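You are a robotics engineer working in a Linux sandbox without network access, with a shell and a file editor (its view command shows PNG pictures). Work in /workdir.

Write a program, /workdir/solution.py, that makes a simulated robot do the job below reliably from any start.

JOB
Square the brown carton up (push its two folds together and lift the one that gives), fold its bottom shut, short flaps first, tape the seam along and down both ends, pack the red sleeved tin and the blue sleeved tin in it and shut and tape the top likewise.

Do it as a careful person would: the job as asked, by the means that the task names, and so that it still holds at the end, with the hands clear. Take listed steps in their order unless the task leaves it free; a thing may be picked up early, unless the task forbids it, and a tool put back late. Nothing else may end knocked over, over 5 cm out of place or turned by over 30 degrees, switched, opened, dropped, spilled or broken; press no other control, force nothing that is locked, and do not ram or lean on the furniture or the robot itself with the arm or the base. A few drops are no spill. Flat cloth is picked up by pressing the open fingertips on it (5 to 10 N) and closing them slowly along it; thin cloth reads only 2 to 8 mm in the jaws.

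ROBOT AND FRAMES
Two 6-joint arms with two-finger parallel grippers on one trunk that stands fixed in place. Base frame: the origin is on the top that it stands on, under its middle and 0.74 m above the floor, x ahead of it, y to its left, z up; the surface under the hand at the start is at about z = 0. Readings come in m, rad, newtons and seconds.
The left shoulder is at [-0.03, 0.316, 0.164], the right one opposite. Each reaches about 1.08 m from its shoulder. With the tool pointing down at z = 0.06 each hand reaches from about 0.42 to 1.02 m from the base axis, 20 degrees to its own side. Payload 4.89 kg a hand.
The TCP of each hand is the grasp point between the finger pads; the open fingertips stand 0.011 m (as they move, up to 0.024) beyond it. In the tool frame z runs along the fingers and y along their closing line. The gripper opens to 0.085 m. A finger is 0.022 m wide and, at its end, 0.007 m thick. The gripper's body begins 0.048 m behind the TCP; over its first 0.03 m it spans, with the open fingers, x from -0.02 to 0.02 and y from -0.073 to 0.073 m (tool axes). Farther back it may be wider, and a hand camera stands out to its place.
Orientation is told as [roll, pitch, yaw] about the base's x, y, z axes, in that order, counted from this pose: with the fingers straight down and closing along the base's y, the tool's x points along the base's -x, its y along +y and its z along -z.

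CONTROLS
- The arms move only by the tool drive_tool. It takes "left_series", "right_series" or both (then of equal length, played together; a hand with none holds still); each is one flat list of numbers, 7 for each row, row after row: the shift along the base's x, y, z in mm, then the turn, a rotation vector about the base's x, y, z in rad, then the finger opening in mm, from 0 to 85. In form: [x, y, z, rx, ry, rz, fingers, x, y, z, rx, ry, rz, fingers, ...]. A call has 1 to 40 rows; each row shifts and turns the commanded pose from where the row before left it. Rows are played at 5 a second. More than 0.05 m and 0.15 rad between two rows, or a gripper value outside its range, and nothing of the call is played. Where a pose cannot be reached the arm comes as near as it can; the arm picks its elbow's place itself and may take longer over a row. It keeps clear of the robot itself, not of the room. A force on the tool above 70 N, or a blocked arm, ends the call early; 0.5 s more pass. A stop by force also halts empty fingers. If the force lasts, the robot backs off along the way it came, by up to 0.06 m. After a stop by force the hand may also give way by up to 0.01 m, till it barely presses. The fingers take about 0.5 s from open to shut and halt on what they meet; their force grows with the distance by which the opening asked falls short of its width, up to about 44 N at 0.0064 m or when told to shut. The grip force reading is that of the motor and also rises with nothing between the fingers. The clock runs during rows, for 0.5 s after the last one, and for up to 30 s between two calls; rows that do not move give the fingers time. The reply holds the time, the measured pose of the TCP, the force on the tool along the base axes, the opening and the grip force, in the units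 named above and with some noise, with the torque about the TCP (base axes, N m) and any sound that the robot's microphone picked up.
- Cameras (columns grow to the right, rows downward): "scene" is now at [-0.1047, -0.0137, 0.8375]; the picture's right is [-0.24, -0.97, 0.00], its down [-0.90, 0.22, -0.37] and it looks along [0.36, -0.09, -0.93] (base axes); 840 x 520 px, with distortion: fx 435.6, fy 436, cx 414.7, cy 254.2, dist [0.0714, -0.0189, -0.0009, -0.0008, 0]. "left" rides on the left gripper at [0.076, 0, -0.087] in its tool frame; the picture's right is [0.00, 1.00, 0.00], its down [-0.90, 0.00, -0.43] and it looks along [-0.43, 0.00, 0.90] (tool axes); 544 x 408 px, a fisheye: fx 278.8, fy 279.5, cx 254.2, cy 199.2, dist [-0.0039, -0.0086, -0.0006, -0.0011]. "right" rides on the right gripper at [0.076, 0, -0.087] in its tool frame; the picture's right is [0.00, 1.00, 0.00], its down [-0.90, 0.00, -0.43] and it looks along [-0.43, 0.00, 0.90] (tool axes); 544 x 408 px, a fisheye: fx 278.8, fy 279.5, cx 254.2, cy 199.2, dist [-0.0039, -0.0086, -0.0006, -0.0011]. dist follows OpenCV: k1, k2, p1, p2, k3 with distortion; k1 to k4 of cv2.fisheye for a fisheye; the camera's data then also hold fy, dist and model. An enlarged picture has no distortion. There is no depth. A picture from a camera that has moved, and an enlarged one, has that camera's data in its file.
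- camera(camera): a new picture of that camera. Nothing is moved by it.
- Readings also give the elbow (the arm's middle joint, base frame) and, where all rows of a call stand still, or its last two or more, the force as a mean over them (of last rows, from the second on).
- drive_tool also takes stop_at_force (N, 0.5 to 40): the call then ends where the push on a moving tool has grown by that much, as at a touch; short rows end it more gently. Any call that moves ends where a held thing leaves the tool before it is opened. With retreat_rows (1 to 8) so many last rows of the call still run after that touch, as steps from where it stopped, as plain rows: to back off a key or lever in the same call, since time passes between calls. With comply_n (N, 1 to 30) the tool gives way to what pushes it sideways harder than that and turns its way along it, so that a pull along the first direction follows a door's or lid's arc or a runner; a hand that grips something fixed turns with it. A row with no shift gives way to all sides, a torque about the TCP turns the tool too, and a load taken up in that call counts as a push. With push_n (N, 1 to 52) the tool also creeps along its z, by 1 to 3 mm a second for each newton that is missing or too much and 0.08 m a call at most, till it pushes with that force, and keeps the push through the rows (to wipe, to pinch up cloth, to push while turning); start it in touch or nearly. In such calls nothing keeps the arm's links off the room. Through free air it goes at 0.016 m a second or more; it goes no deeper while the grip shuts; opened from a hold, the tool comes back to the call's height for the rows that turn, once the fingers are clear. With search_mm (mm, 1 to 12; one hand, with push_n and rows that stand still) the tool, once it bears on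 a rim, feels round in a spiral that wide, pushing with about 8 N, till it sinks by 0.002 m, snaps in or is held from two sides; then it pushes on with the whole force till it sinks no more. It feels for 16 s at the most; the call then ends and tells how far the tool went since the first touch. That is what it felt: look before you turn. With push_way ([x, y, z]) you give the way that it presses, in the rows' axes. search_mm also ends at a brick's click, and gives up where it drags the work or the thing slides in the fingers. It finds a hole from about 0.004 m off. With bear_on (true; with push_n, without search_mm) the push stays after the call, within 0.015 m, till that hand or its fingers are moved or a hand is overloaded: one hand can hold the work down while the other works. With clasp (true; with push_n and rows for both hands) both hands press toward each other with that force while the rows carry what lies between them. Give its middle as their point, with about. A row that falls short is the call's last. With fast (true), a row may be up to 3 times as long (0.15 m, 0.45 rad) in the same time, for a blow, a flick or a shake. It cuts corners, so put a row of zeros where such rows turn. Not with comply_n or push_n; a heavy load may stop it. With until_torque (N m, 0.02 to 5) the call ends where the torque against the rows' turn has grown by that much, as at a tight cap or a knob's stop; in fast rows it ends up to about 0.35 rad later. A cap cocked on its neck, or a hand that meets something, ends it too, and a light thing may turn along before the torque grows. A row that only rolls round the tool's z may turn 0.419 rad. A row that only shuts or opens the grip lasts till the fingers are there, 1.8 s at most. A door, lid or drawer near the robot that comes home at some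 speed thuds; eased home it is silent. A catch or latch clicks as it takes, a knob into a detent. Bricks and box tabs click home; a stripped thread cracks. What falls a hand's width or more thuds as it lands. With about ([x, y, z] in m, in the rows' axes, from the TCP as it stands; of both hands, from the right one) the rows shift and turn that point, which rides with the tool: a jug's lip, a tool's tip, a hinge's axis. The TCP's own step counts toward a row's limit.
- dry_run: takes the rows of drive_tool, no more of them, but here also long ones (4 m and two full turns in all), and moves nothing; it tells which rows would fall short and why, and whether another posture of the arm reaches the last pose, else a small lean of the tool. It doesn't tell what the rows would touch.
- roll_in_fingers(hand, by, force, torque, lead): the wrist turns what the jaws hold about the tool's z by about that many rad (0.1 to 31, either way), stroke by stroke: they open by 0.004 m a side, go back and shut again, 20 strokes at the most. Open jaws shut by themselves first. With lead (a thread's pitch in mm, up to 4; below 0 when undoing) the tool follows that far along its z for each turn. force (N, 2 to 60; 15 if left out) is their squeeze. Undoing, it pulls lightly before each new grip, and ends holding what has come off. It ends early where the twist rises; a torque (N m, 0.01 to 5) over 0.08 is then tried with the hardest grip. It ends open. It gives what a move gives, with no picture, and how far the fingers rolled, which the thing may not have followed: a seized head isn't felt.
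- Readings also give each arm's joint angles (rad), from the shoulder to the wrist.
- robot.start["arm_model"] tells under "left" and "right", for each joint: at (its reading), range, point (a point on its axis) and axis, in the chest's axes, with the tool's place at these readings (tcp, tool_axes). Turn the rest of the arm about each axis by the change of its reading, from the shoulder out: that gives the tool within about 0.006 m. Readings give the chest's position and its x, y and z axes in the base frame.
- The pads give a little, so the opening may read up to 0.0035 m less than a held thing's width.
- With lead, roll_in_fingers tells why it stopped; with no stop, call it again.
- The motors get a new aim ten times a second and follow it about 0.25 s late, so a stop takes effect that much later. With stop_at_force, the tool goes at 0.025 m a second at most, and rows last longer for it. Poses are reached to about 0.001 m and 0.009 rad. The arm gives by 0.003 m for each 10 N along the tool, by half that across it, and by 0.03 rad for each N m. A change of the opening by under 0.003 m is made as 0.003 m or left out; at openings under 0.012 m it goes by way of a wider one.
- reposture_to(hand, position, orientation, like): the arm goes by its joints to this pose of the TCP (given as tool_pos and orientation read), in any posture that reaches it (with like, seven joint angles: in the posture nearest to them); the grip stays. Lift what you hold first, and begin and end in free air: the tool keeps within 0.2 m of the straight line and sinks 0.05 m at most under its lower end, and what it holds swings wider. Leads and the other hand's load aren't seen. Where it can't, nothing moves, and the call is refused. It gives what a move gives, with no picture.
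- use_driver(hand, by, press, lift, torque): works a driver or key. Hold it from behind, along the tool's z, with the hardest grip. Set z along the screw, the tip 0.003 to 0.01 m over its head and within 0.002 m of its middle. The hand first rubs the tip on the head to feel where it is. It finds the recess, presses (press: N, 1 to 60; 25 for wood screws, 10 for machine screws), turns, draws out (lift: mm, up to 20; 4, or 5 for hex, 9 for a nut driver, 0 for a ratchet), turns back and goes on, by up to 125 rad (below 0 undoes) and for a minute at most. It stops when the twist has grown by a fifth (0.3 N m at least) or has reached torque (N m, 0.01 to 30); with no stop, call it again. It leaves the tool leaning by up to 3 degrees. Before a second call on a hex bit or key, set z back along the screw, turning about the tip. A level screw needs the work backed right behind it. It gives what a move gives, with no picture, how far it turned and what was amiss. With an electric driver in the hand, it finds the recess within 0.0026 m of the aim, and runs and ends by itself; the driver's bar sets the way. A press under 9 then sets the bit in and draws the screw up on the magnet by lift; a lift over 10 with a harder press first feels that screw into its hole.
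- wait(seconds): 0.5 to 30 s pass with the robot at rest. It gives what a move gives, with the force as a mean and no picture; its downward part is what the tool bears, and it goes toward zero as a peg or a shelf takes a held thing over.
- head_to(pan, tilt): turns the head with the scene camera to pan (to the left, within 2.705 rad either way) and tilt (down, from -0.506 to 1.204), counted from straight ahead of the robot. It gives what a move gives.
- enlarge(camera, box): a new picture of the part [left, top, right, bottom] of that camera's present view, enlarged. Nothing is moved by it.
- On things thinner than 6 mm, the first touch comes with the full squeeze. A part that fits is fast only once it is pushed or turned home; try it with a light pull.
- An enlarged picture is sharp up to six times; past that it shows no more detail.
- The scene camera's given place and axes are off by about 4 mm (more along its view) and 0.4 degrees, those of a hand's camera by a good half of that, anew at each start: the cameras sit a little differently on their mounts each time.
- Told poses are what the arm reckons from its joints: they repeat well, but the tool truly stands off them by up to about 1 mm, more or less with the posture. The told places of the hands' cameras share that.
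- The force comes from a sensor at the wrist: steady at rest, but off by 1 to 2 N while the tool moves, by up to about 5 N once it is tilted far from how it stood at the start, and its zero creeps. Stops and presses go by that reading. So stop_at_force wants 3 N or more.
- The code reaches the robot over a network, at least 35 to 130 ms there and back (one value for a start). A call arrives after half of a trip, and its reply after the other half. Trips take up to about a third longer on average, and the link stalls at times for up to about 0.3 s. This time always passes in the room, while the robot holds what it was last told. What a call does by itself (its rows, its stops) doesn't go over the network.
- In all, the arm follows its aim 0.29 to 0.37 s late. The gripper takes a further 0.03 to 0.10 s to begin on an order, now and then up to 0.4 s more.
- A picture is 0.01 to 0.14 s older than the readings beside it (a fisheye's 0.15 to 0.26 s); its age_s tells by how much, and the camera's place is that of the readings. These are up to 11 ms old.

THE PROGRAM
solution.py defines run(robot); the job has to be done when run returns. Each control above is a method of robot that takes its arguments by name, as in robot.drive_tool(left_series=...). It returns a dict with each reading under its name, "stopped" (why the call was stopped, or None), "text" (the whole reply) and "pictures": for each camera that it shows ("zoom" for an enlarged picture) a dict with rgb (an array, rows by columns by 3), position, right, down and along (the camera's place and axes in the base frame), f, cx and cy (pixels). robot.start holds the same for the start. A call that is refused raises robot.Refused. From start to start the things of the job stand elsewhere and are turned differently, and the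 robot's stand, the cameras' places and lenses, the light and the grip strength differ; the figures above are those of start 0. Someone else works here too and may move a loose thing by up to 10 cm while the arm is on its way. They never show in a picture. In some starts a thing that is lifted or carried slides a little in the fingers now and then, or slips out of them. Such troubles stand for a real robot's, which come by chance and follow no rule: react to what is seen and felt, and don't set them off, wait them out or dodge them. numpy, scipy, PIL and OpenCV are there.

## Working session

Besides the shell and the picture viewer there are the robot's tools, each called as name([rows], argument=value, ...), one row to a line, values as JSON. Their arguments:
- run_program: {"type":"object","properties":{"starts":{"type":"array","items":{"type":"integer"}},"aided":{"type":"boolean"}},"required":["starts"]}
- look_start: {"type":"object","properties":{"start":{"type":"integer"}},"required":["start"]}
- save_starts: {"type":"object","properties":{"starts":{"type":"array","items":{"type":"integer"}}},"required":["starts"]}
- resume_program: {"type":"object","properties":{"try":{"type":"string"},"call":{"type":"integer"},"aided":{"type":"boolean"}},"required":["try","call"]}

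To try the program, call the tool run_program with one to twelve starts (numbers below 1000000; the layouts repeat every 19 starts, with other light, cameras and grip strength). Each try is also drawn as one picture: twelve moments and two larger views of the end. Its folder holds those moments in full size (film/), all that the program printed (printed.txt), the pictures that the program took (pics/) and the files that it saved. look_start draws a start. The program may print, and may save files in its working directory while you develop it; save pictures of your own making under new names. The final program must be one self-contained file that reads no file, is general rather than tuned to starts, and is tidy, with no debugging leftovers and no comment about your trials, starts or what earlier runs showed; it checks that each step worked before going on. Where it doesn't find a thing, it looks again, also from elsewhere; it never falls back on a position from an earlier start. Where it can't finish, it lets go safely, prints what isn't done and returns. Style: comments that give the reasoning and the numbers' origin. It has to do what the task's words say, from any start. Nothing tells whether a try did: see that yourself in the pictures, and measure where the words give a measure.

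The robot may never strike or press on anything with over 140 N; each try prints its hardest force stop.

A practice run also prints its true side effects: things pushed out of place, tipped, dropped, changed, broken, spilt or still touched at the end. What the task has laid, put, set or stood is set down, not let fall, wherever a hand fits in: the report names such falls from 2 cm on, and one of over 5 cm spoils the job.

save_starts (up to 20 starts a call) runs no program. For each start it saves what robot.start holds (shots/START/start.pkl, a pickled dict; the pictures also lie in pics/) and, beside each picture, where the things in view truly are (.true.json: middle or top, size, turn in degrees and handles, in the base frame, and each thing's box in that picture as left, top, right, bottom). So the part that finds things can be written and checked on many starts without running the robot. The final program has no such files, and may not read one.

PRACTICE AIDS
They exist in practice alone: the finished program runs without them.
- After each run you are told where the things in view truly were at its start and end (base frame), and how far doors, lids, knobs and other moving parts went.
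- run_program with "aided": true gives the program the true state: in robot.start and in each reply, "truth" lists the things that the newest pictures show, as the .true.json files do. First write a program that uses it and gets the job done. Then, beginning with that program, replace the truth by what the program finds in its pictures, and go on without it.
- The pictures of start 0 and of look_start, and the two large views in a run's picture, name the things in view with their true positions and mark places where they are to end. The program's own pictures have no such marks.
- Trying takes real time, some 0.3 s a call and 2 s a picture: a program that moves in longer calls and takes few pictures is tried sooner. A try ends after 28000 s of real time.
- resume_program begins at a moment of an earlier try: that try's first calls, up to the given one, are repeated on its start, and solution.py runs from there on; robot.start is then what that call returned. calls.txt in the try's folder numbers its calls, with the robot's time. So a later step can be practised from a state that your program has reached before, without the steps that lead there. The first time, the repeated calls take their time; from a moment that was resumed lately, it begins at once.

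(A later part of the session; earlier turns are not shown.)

```bash
cd /workdir; wc -l src/*
```

```text
   213 src/a_geo.py
   376 src/b_arm.py
   132 src/c_things.py
   499 src/d_see.py
   953 src/e_job.py
  2173 total
```

```bash
cd /workdir; cat src/e_job*
```

```text
# ------------------------------------------------------------------------------------------ plans

def tin_grip(lean, camera, at=0):
    """The tool in a tin's frame: across it, the fingertips 18 mm down its sides, leant along it."""
    return pose([at, 0, 2 * TIN[2] + 0.002], leaning(X, lean, camera * X))


def gun_grip(lean, camera, at):
    """The tool in the gun's frame: across the handle, leant towards the nose."""
    return pose([at, HANDLE_LINE, 0.032], leaning(X, lean, camera * X))


# The gun's handle lies too near the right arm's base for an upright hand, so that hand leans over the
# roll, the farther back the more it leans. For taping the left hand comes from behind the handle.
FETCH_GRIPS = [gun_grip(lean, camera, at) for lean, at in ((22, -0.054), (30, -0.058), (12, -0.05), (0, -0.045), (40, -0.07))
               for camera in (1, -1)]
TAPING_GRIP = gun_grip(-44, 1, -0.05)
PACKING_GRIPS = [tin_grip(10 * end, end, -0.015 * end) for end in (1, -1)]   # one grip, from either end
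TIN_GRIPS = [tin_grip(lean, camera) for lean in (0, 15, -15, 30, -30) for camera in (1, -1)]
JAWS = {"gun": 0.05, **{name: OPEN for name in TINS}}   # the opening with which the hand comes
APPROACH = 0.08   # a grip is lined up from this far back, where the hand's camera sees the thing whole

LEG = 0.05        # how far the tape goes down each end wall, as the leaflet draws it
START_TILT, END_TILT, CUT_TILT = 5, 50, 36


def reaching(place, grip):
    """The tool lined up before a grip, at it, and lifted."""
    return [drawn_back(place @ grip, APPROACH), place @ grip, raised(place @ grip, 0.05)]


def gun_pose(along, height, tilt):
    """In the box's ground frame, the gun with its roller's middle there, its handle tilted ahead of upright."""
    nose, roll_side = -Z * cos(tilt) - X * sin(tilt), Z * sin(tilt) - X * cos(tilt)
    return placed(ROLLER, np.array([along, 0, height]), np.column_stack([nose, roll_side, np.cross(nose, roll_side)]))


def taping_outline(box, grip):
    """The tool's main poses in taping: five while a hand holds ahead of it, then five with that hand behind."""
    top = box.top()
    wall, over = OUTER[0] + ROLLER_RADIUS, top + ROLLER_RADIUS
    return [box.ground() @ gun_pose(*where) @ grip for where in (
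        (-wall - 0.03, top - LEG, START_TILT), (-wall, top - LEG, START_TILT), (-wall, top - 0.03, START_TILT),
        (-wall, over, START_TILT), (-0.07, over, START_TILT + 5), (0.06, over, 40), (wall, over, END_TILT),
        (wall, top - LEG, END_TILT), (wall, top - LEG, CUT_TILT), (wall + 0.03, top - LEG, CUT_TILT))]


def fold_edge(flat, lean, side, along, height):
    """A half open hand beside a fold, touching it with the fingertips' inner edges only.

    Flat finger faces would pinch both layers of card and lock the fold.
    """
    rotation = leaning(side * X, lean, side * X)
    return flat @ touching(np.array([along, 0, height]), rotation, 0.05, -side * X)


def fixed_fold_hand(flat, gap, height=0.004, lean=10):
    return fold_edge(flat, lean, -1, FIXED_FOLD - gap, height)


def giving_fold_hand(flat, angle, gap, lift):
    """The hand at the fold that gives, when the narrow wall under it stands at this angle."""
    return fold_edge(flat, 15, 1, INNER[0] + 2 * INNER[1] * cos(angle) + gap, CARD + 2 * INNER[1] * sin(angle) + lift)


def lying_box(flat):
    return Box(flat @ pose(0 * Z, turn(X, -90)))


def flap_hand(ground, hinge, outward, rotation, angle, radius=0.055):
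    """Shut fingertips on the outside of a flap that is folded in by this angle."""
    push = -outward * cos(angle) - Z * sin(angle)
    point = hinge + (Z * cos(angle) - outward * sin(angle)) * radius - push * CARD
    return ground @ touching(point, rotation, SHUT, push)


def corner_grips(*ends):
    """In a long flap's frame, pinches on its corners, leant so far that the gripper's links stay beyond the box's end."""
    return [pose([end * (INNER[0] - 0.012), CARD / 2, 0.05], leaning(end * X, lean, camera * X))
            for end, lean, camera in product(ends, (62, 55, 70), (1, -1))]


def least_room(*moves):
    return min(move.room for move in moves)


def is_at(place, site):
    """Near enough for the moves that were planned for a site to have room still."""
    return is_near(place, site, 0.008, 3.5)


def shift_to(box, axis, goal):
    """The shift over the table (x, y, yaw) that lines a box's own axis up with that of a pose."""
    return np.array([*(goal - box.frame)[:2, 3], wrapped(heading(goal[:3, :3] @ axis) - heading(box.frame[:3, :3] @ axis), 180)])


def half_way(box, site):
    return pose((site - box.frame)[:3, 3] / 2) @ box.frame


def upside_down(site, shut=()):
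    return Box(site @ pose(0 * Z, turn(X, 180)), shut)


def swept(*moves):
    """All balls of the arms and of what they move, along these moves."""
    return np.vstack([part.reshape(-1, 4) for move in moves for part in (move.balls, move.moved)])


class Planner:
    """Chooses places on the table and the hands' moves. Nothing here moves the robot."""

    def __init__(self, cell):
        self.cell = cell
        self.left, self.right = cell.arms

    @contextmanager
    def supposing(self, without=(), **blocks):
        """For a while, reckon with these blocks too, and without those named."""
        kept = self.cell.blocks
        self.cell.blocks = {name: part for name, part in {**kept, **blocks}.items() if name not in without}
        try:
            yield
        finally:
            self.cell.blocks = kept

    def floor_room(self, frames, balls, skip=()):
        """For each pose, the least room of these balls, laid out from it."""
        return self.cell.room_at(laid_out(frames, balls), skip).min(-1)

    def moving(self, move, frames, balls, name):
        """Count the room of the thing that a move takes through these poses toward the move's room."""
        move.moved, move.room = laid_out(frames, balls), min(move.room, self.floor_room(frames, balls, [name]).min())
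        if move.room <= 0:
            raise Trouble(f"no room to move the {name}")

    @staticmethod
    def best(candidates, moves_of, what, count=25):
        """The first candidate whose moves have room enough, else the roomiest of the first so many; and its moves."""
        found = []
        for candidate in candidates[:count]:
            with suppress(Trouble):
                found.append((candidate, moves_of(candidate)))
                if least_room(*found[-1][1]) > ENOUGH:
                    break
        if not found:
            raise Trouble(f"no room {what}")
        return max(found, key=lambda result: least_room(*result[1]))

    # ---- places

    def carrying(self, arms, name, place, grips, spots):
        """The move that takes a loose thing to one of the spots, earlier ones by preference."""
        def moves():
            return [Move(reaching(place, grip) + reaching(spot, grip), spot) for spot in spots for grip in grips]

        arm = max(arms, key=lambda arm: self.cell.merit(self.cell.rate(arm, moves(), JAWS[name], work=name)).max(initial=-1))
        return self.cell.choose(arm, moves(), JAWS[name], work=name)

    def parking(self, name, spots, grips, reserved):
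        """Those spots for a loose thing from which the left hand can take it, the best first, and their rooms.

        The thing had better be clear of the `reserved` balls, though the arms may find other moves.
        """
        balls = BALLS[name]
        room = self.floor_room(spots, balls, [name])
        spots, room = spots[room > 0.008], room[room > 0.008]
        clear = (map_value(map_of(reserved), apply(spots, balls[:, :3])) - balls[:, 3]).min(-1) + 0.01
        merit = np.minimum(room, PLENTY) + np.minimum(clear, PLENTY) - np.linspace(0, 0.006, len(spots))
        order = np.argsort(-merit)[:1000]
        moves = [Move(reaching(spot, grip)) for spot in spots[order] for grip in grips]
        handy = self.cell.rate(self.left, moves, JAWS[name], work=name).reshape(-1, len(grips)).max(1)
        ranks = [k for k in np.argsort(-merit[order] - 2 * np.minimum(handy, PLENTY)) if handy[k] > 0.004]
        return spots[order][ranks], np.minimum(handy, np.minimum(room, clear)[order])[ranks]

    def tin_spots(self, name, place, site, reserved):
        """Where a tin can wait until it is packed; none if it can stay."""
        spots = [on_table(*spot) for spot in product(sweep(-0.04, 0.56, 0.012), sweep(-0.2, 0.35, 0.012), (0, 45, 90, 135))]
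        spots.sort(key=lambda spot: norm(spot[:3, 3] - place[:3, 3]))
        with self.supposing(without=["carton"], box=Box(site, (-1,)).solid()):
            if any(self.parking(name, place[None], PACKING_GRIPS, reserved)[1] > ENOUGH):
                return []
            spots = self.parking(name, np.array(spots), PACKING_GRIPS, reserved)[0]
        if not len(spots):
            raise Trouble(f"no free spot for the {name}")
        return [spot @ on_table(0, 0, yaw) for spot in spots[:12] for yaw in (0, 180)]

    def handing_over(self, site, home, reserved):
        """The right hand's move that lays the gun where the left hand can take it by its taping grip."""
        spots = np.array([on_table(*spot) for spot in product(sweep(0.18, 0.44, 0.02), sweep(-0.6, -0.2, 0.02), range(105, 300, 15))])
        with self.supposing(box=upside_down(site).roofed()):
            spots, rooms = self.parking("gun", spots, [TAPING_GRIP], reserved)
            spots, rooms = spots[rooms > 0][:150], rooms[rooms > 0][:150]
            moves = [Move(reaching(home, fetch) + reaching(spot, fetch), spot) for spot in spots for fetch in FETCH_GRIPS]
            rooms = np.minimum(self.cell.rate(self.right, moves, JAWS["gun"], work="gun"), np.repeat(rooms, len(FETCH_GRIPS)))
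        if not (rooms > 0).any():
            raise Trouble("no spot to pass the gun from hand to hand")
        move = moves[self.cell.merit(rooms).argmax()]
        move.room, move.moved = rooms[moves.index(move)], laid_out(move.way, GUN_BALLS)
        return move

    def taping_site(self, gun):
        """Where the box is to stand, and all moves made there.

        The seam has to lie about diagonal, so that the left arm has the gun at its own side.
        """
        sites = np.array([on_table(*site) for site in product(sweep(0.26, 0.365, 0.015), sweep(-0.2, 0.01, 0.015), (45, 35, 55))])
        free = self.floor_room(sites, footprint(-0.125, 0.125, OUTER[1]))
        sites, free = sites[free > 0.01], free[free > 0.01]
        moves = [Move(taping_outline(upside_down(site), TAPING_GRIP) + taping_outline(Box(site, (-1,)), TAPING_GRIP)) for site in sites]
        with self.supposing(without=["gun"]):
            room = np.minimum(self.cell.rate(self.left, moves, HANDLE_WIDTH, load_of("gun", TAPING_GRIP)), free)
        cost = [0.03 * norm((table_place(site) - [0.29, 0, 45]) * [1, 0.7, 0.003]) for site in sites]
        order = np.argsort(cost - np.minimum(room, PLENTY))

        def moves_of(site):
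            with self.supposing(without=["gun"]):
                moves = self.closing(upside_down(site)) + self.closing(Box(site, (-1,)))
            return moves + [self.handing_over(site, gun, swept(*moves))]

        return self.best(sites[order[room[order] > 0]], moves_of, "to tape the box")

    def turning_site(self, site, gun, reserved):
        """Where the box is to be turned over and which way round; the moves from the taping site and back, and last the gun's to its spot."""
        places = [on_table(*place) for place in product(sweep(0.21, 0.33, 0.03), sweep(-0.2, 0.04, 0.04), (25, 5))]
        places = sorted(np.array(places)[self.floor_room(places, footprint(-0.14, 0.14, OUTER[1])) > 0.015], key=lambda place: apart(place, site)[0])

        def moves_of(candidate):
            place, sense = candidate
            with self.supposing(without=["gun"]):
                first = self.rolling(upside_down(place, (-1,)), Y, sense, place)
                second = self.rolling(Box(first[0].way, (-1,)), Y, sense, place)
                moves = [*first, *second, *self.rolling(upside_down(site, (-1,)), Y, 0, place), self.steering(Box(second[0].way, (-1,)), site)]
            return moves + [self.handing_over(site, gun, np.vstack([reserved, swept(*moves)]))]

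        return self.best(list(product([site, *places], (1, -1))), moves_of, "to turn the box over", 100)

    def squaring_site(self, flat, taping_site):
        """Where the flat carton is to lie and how far it is to slide as it opens, and the moves up to the taping site."""
        sites = [on_table(*site) for site in product(sweep(0.18, 0.33, 0.015), sweep(-0.24, 0.14, 0.02), (-90, -83, -76, -68, -60, -100))]
        free = self.floor_room(sites, footprint(FIXED_FOLD - 0.02, GIVING_FOLD + 0.02, FLAT_HALF_WIDTH), ["mounts"]) > 0.015
        candidates = list(product([flat, *np.array(sites)[free]], (0, 0.04, -0.04, 0.08, -0.08, -0.12)))
        pairs = [self.squaring(*candidate) for candidate in candidates]
        room = np.min([self.cell.rate(arm, [pair[k] for pair in pairs], 0.05) for k, arm in enumerate(self.cell.arms)], 0)
        ends = np.array([site @ pose(X * slide) for site, slide in candidates])
        room = np.minimum(room, self.floor_room(ends, footprint(FIXED_FOLD - 0.04, INNER[0], FLAT_HALF_WIDTH), ["mounts"]))
        # Best of all it stays where it is, and ends near the taping site.
        cost = [0.3 * norm(end[:3, 3] - taping_site[:3, 3]) + 0.1 * abs(slide) + 0.04 * (site is not flat)
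                + 0.1 * norm(site[:3, 3] - flat[:3, 3]) for end, (site, slide) in zip(ends, candidates)]
        order = np.argsort(cost - 6 * np.minimum(room, 0.015))

        def moves_of(k):
            moves = self.erecting(*candidates[k], taping_site)
            moves[0].moved = laid_out([blend(flat, candidates[k][0], share) for share in (0.5, 1)] + [ends[k]], CARTON_POINTS)
            return moves

        chosen, moves = self.best(order[room[order] > 0], moves_of, "to square the carton", 100)
        return candidates[chosen], moves

    # ---- moves

    def erecting(self, flat, slide, taping_site):
        """All moves from squaring the flat carton until it stands at the taping site."""
        fixed, giving = self.squaring(flat, slide)
        box = lying_box(flat @ pose(X * slide))
        with self.supposing(without=["carton"]):
            rolls = self.rolling(box, X, -1, half_way(box, taping_site))
            return [*self.cell.choose_pair([fixed], 0.05, [giving], 0.05, "carton"), *rolls, self.steering(Box(rolls[0].way), taping_site)]

    def closing(self, box):
        """All moves that pack the standing box, if it has a bottom, and shut its upper end."""
        moves = [*self.taping(box, TAPING_GRIP), *self.short_folding(box), *self.long_folding(box)]
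        return moves + [self.packing(box, corner) for corner in (1, -1) if box.shut]

    @staticmethod
    def squaring(flat, slide, angle=2):
        """The outlines of both hands' moves in squaring from this angle on, the carton sliding lengthwise between them."""
< truncated lines 278-680 >
...x to the taping site, or half way there if no hand has room for all of it."""
        cell, box, goal = self.cell, self.box, self.taping_site
        try:
            move = self.plan.steering(box, goal)
        except Trouble:
            goal = blend(box.ground(), goal, 0.5)
            move = self.plan.steering(box, goal)
        cell.begin(move)
        self.check_in_place()
        self.pinch(move)
        self.set_box(box.but(frame=goal @ inverse(box.ground()) @ box.frame), box)
        cell.play([move], 2, -1, 0.01, 0.06)
        cell.grip(move.arm, 0.02)
        cell.play([move], -1, None, 0.02)

    def pinch(self, move):
        """Go to a move's second pose and grip a flap there; in two steps, so that the box is not jerked."""
        self.cell.play([move], 1, 2, 0.008, guard=6)
        self.cell.grip(move.arm, 0.012)
        self.cell.grip(move.arm, SHUT)
        if not 0.001 < move.arm.width < 0.007:
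            raise Trouble("the fingers missed the flap")

    # ---- squaring and turning

    def square(self):
        """Push the folds together, lift the one that gives, and fold it past square so that it stays."""
        cell, left, right = self.cell, self.left, self.right
        flat, first = (self.box.frame @ inverse(lying_box(np.eye(4)).frame), self.box.angle) if self.box else (self.places["carton"], 2)
        slide = 0 if self.box else self.slide   # a carton that has stayed half open is finished where it is
        slid = flat @ pose(X * slide)

        def arc(frame, start, end, gap, lift):
            return [giving_fold_hand(frame, angle, gap, lift) for angle in sweep(start, end, 5)]

        fixed, giving = self.plan.squaring(flat, slide, first)
        with self.plan.supposing(without=["carton", "box"]):
            cell.choose_pair([fixed], 0.05, [giving], 0.05, "carton")
        cell.begin(fixed, giving)
        self.check_in_place()
        cell.drive({left: [fixed_fold_hand(flat, 0.012)], right: arc(flat, first, first, 0.012, -0.0007)}, 0.008, guard=15, settle=True)
        unloaded, box = right.force, lying_box(slid)
        self.set_box(box, *[box.but(angle=angle) for angle in range(84, 10, -6)])
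        cell.drive({left: [fixed_fold_hand(flat, -0.002)], right: arc(flat, first, first, -0.002, -0.0007)}, 0.002, settle=True)
        if first < 15:   # from about 12 N on, the fold rises with the fingertips
            cell.press(right, -flat[:3, 0], 16, 0.0004, unloaded)
            squeeze = (right.aim - giving_fold_hand(flat, first, 0, -0.0007))[:3, 3] @ flat[:3, 0]
            cell.drive({right: arc(flat, first, 15, squeeze, -0.0007)}, 0.003, settle=True)
            if (right.force - unloaded) @ flat[:3, 0] < 5:
                raise Trouble("the fingertips slipped off the fold")
        start = np.clip(first, 30, 75)
        cell.drive({right: arc(flat, start, max(start, 60), -0.002, 0.001)}, 0.008)
        cell.drive({left: [fixed_fold_hand(slid, -0.002)], right: [pose((slid - flat)[:3, 3]) @ right.aim]}, 0.008)
        # The left fingers lean out of the rising wall's way; then the right ones, which now sit in the
        # notch of their fold, hold the box down alone.
        cell.drive({left: [fixed_fold_hand(slid, 0.003, 0.0095, 25)], right: arc(slid, max(start, 65), 90, 0, -0.001)}, 0.012)
        cell.drive({right: arc(slid, 90, 90, 0, -0.005)}, 0.002)
        cell.drive({left: [fixed_fold_hand(slid, 0.015, 0.012, 25), fixed.poses[-1]]}, 0.015)
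        cell.fold_back(left)
        # The creases spring back by about 45 degrees, less the longer they are held.
        cell.drive({right: [giving_fold_hand(slid, angle, 0, -0.004 * (135 - angle) / 45) for angle in sweep(95, 135, 5)]}, 0.01)
        cell.wait(5)
        cell.drive({right: arc(slid, 130, 80, 0, 0.001) + arc(slid, 80, 80, 0.02, 0.04)}, 0.012)

    def roll(self, axis, sense, start, end):
        """Clasp the box and roll it a quarter turn, on its way to `end`; if there is more room for that, shift it to `start` first."""
        cell, box = self.cell, self.box
        is_away = (np.abs(shift_to(box, axis, start)) > [0.012, 0.012, 5]).any()
        pair = self.plan.best([(sense, end), (0, start)][:1 + is_away], lambda way: self.plan.rolling(box, axis, *way), "to clasp the box")[1]
        cell.begin(*pair)
        self.check_in_place()
        cell.play(pair, 1, 2, 0.02, settle=True)
        unloaded = self.left.force - self.right.force
        cell.play(pair, 2, 3, 0.003, settle=True)
        if (self.left.force - self.right.force - unloaded) @ unit((self.left.tool - self.right.tool)[:3, 3]) / 2 < 1.5:
            raise Trouble("the hands missed the box")
        self.set_box(Box(pair[0].way, box.shut), box)
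        for first, last, step in ((3, -3, 0.015), (-3, -2, 0.003), (-2, -1, 0.005), (-1, None, 0.02)):
            cell.play(pair, first, last, step)

    def stand_bottom_up(self):
        start = lying_box(self.squaring_site @ pose(X * self.slide))
        self.roll(X, -1, start.frame, half_way(start, self.taping_site))

    def lay_on_end(self):
        self.roll(Y, self.sense * np.sign(self.box.frame[:3, 0] @ self.turning_site[:3, 0]), self.turning_site, self.turning_site)

    def stand_upright(self):
        self.roll(Y, np.sign(self.box.frame[2, 0]), self.turning_site, self.turning_site)

    # ---- flaps

    def fold_short_flaps(self):
        """Fold the short flaps well past flat; they spring back to about 65 degrees."""
        cell, box, pair = self.cell, self.box, self.plan.short_folding(self.box)
        cell.begin(*pair)
        self.check_in_place()
        cell.play(pair, 1, 2, 0.008, guard=6)
        self.set_box(box.but(folded=(65, 65, 0, 0)), box)
        cell.play(pair, 2, -3, 0.006)
        cell.wait(2)
        cell.play(pair, -3, None, 0.015)

    def fold_long_flaps(self):
        """Fold the long flaps over the short ones; they spring back to about 52 degrees.

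        A long flap would jam on the edge of a short one that stands up, so the right hand holds both
        short flaps down until a long one covers them. Its crease takes more force than the table's
        friction holds, so the left hand pinches that flap and turns it, which also keeps the box in place.
        """
        cell, box, left, right = self.cell, self.box, self.left, self.right
        pinch, hold, first, second = self.plan.long_folding(box)
        cell.begin(pinch, hold)
        self.check_in_place()
        self.pinch(pinch)
        cell.drive({right: [raised(hold.poses[1], 0.045)]}, 0.02)
        cell.lower(right, hold.poses[1], 15)
        self.shapes = [box.but(folded=box.folded[:2] + (52, 52))]
        cell.play([pinch], 2, -3, 0.006, 0.07)
        cell.play([hold], 0, 1, 0.02)
        for move in first, second:
            cell.begin(move, staying=cell.other(move.arm))
            unloaded = move.arm.force
            cell.play([move], 1, 2, 0.02)
            cell.play([move], 2, -3, 0.005, guard=15)
            cell.press(move.arm, -Z, 10, 0.0003, unloaded)
            if move is first:
                cell.play([pinch], -3, -1, 0.006, 0.07)
                cell.grip(left, 0.02)
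                cell.play([pinch], -1, None, 0.015)
        cell.play([first, second], -3, None, 0.015)

    # ---- tape

    def tape(self):
        """One strip up the near end wall, along the seam and down the far end wall, cut there."""
        cell, box, left, right = self.cell, self.box, self.left, self.right
        ground, top, spot = box.ground(), box.top(), self.places["gun"]
        wall, over = OUTER[0] + ROLLER_RADIUS, top + ROLLER_RADIUS
        _, ahead, behind = self.plan.taping(box, TAPING_GRIP)
        grip = self.pick(left, "gun", [TAPING_GRIP])
        self.lift(left, "gun", grip)

        def tool(along, height, tilt, push=0 * Z):
            """The tool pose for the roller there, advanced by as much as arm and grip give under `push`."""
            gun = ground @ gun_pose(along, height, tilt)
            lever, push = apply(gun, ROLLER) - apply(gun, grip[:3, 3]), ground[:3, :3] @ push
            return pose(0.0003 * push + 0.04 * np.cross(np.cross(lever, push), lever)) @ gun @ grip

        def roller():
            return apply(inverse(ground) @ left.tool @ inverse(grip), ROLLER)

        def stroke(way, *stations):
            """Roll through stations (along, height, tilt, force), pressing that way; return the aim's last offset."""
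            offset, direction = np.eye(4), ground[:3, :3] @ way
            for *where, force in stations:
                goal = tool(*where, force * way)
                cell.drive({left: [offset @ goal]}, 0.005, settle=True)
                cell.press(left, direction, force, (goal - tool(*where))[:3, 3] @ direction / force, unloaded)
                offset = pose((left.aim - goal)[:3, 3])
            return offset

        def hold_down(move):
            free = right.force
            cell.drive({right: [raised(move.poses[1], -0.004)]}, 0.008, settle=True)
            cell.press(right, -Z, 16, 0.0003, free)

        cell.travel(left, tool(-wall - 0.04, top - LEG, START_TILT))
        grip = self.eyes.grip_on_gun(left, grip)
        self.held["left"] = "gun", grip, spot
        cell.begin(ahead, staying=left)
        self.check_in_place()
        hold_down(ahead)
        cell.drive({left: [tool(-wall - 0.015, top - LEG - 0.002, START_TILT)]}, 0.008, settle=True)
        self.shapes, unloaded, cell.heard = [box.but(folded=(90, 90, 90, 90))], left.force, ""
        # The tape takes from 4 N on. The grip bears 0.9 N m, which sets the forces that go with each tilt.
        stroke(X, *[(-wall, top - depth, START_TILT, 5.7) for depth in (LEG + 0.002, 0.03, 0.006)])
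        ground = ground @ pose(X * (roller()[0] + wall - 0.002))   # where the wall was felt; the pads gave 2 mm
        cell.drive({left: [tool(-wall + 0.009, over + 0.004, START_TILT), tool(-0.095, over + 0.004, START_TILT)]}, 0.003)
        offset = stroke(-Z, (-0.095, over, START_TILT, 11), (-0.07, over, START_TILT + 5, 11))
        if "rip" not in cell.heard:
            raise Trouble("no tape is coming off the roll")
        grip = pose(-X * offset[2, 3]) @ grip   # the hand sits that much nearer the nose than it seemed
        cell.play([ahead], 0, 1, 0.02)
        cell.fold_back(right)
        offset = stroke(-Z, (-0.05, over, 16, 11), (-0.02, over, 24, 10), (0.02, over, 32, 9), (0.06, over, 40, 8))
        cell.blocks["box"] = box.body()
        cell.begin(behind, staying=left)
        hold_down(behind)
        # Pushed down on the edge, the roller would wedge there and shove the box, so it goes round it free.
        cell.drive({left: [offset @ tool(0.098, over, END_TILT, -7 * Z), tool(wall - 0.007, over - 0.003, END_TILT),
                           tool(wall + 0.001, over - 0.009, END_TILT), tool(wall + 0.002, top - 0.012, END_TILT)]}, 0.004)
        offset = stroke(-X, *[(wall, top - depth, END_TILT, 5.5) for depth in (0.012, 0.03, LEG)])
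        for tilt in sweep(46, CUT_TILT, 2):   # standing the gun up brings its blade to the tape
            cell.drive({left: [offset @ tool(wall, top - LEG, tilt, -4.7 * X)]}, 0.005, 0.03)
            if "snap" in cell.heard:
                break
        cell.drive({left: [tool(wall + 0.03, top - LEG, tilt)]}, 0.008)
        cell.play([behind], 0, 1, 0.02)
        cell.blocks["box"] = box.blocks()
        self.put(left, spot)

    # ---- packing

    def pack(self, name, corner):
        """Lay a tin lengthwise in one half of the box."""
        cell, left = self.cell, self.left
        above, inside, aside, down, *shove = self.plan.packing(self.box, corner).poses
        self.lift(left, name, self.pick(left, name, PACKING_GRIPS))
        cell.travel(left, above)
        self.check_in_place()
        cell.drive({left: [inside, aside]}, 0.008, 0.05, guard=8)
        cell.lower(left, down, 12)
        self.open(left, left.width + 0.008)
        cell.drive({left: [aside]}, 0.015)
        if name == TINS[0]:   # only with this one against the wall is there room for the fingers round the other
            cell.grip(left, SHUT)
            cell.drive({left: shove}, 0.008, 0.04, guard=10)
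        cell.drive({left: [inside, above]}, 0.015, 0.08)

    # ---- the whole

    def steps(self):
        """Each step's name and stages. A stage is a test and the action that makes it hold; the last one is the step itself."""
        tins = (lambda: all(map(self.is_parked, TINS))), self.park_tins
        gun = (lambda: is_near(self.places["gun"], self.gun_spot, 0.015, 10) and self.gun_home is not None), self.fetch_gun
        ready = tins, (self.box_is_placed, self.steer), gun

        def closing(name, end):
            return [(f"fold the {name}'s short flaps", *ready, (lambda: min(self.box.folded[:2]) > 45, self.fold_short_flaps)),
                    (f"fold the {name}'s long flaps", *ready, (lambda: min(self.box.folded[2:]) > 40, self.fold_long_flaps)),
                    (f"tape the {name}", *ready, (lambda: end in self.box.shut, self.tape))]

        def packing(name, corner):
            return f"pack the {name}", *ready, (lambda: name in self.packed, partial(self.pack, name, corner))

        return [("square the carton", tins, (self.carton_is_placed, self.drag_carton), (lambda: self.box and self.box.angle > 80, self.square)),
                ("stand it bottom up", tins, (lambda: self.box.upper_end == -1, self.stand_bottom_up)),
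                *closing("bottom", -1),
                ("turn the box over", tins, gun, (lambda: self.box.upper_end > -1, self.lay_on_end), (lambda: self.box.upper_end == 1, self.stand_upright)),
                packing("red tin", 1), packing("blue tin", -1),
                *closing("top", 1),
                ("put the tape gun back", (lambda: is_near(self.places["gun"], self.gun_home, 0.03, 18), self.return_gun))]

    def accomplish(self, stages):
        """Act on the first stage that does not hold and look at the outcome, until the last one holds."""
        tries = Counter()
        while not stages[-1][0]():
            action = next(action for holds, action in stages if not holds())
            tries[action] += 1
            if tries[action] > TRIES:
                raise Trouble(f"it did not work in {TRIES} tries")
            try:
                action()
            except (Trouble, self.cell.robot.Refused) as trouble:
                print(f"Letting go and looking again: {trouble}.")
                self.let_go()
            self.look_around()


def run(robot):
    job = Job(robot)
    steps = job.steps()
    try:
        job.survey()
        job.choose_sites()
        while steps:
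            job.accomplish(steps[0][1:])
            print(f"Done: {steps.pop(0)[0]}.")
    except (Trouble, robot.Refused) as trouble:
        print(f"Giving up: {trouble}. Not done: {', '.join(step[0] for step in steps)}.")
        with suppress(Trouble, robot.Refused):
            job.let_go()
            job.cell.fold_back(*job.cell.arms)
```

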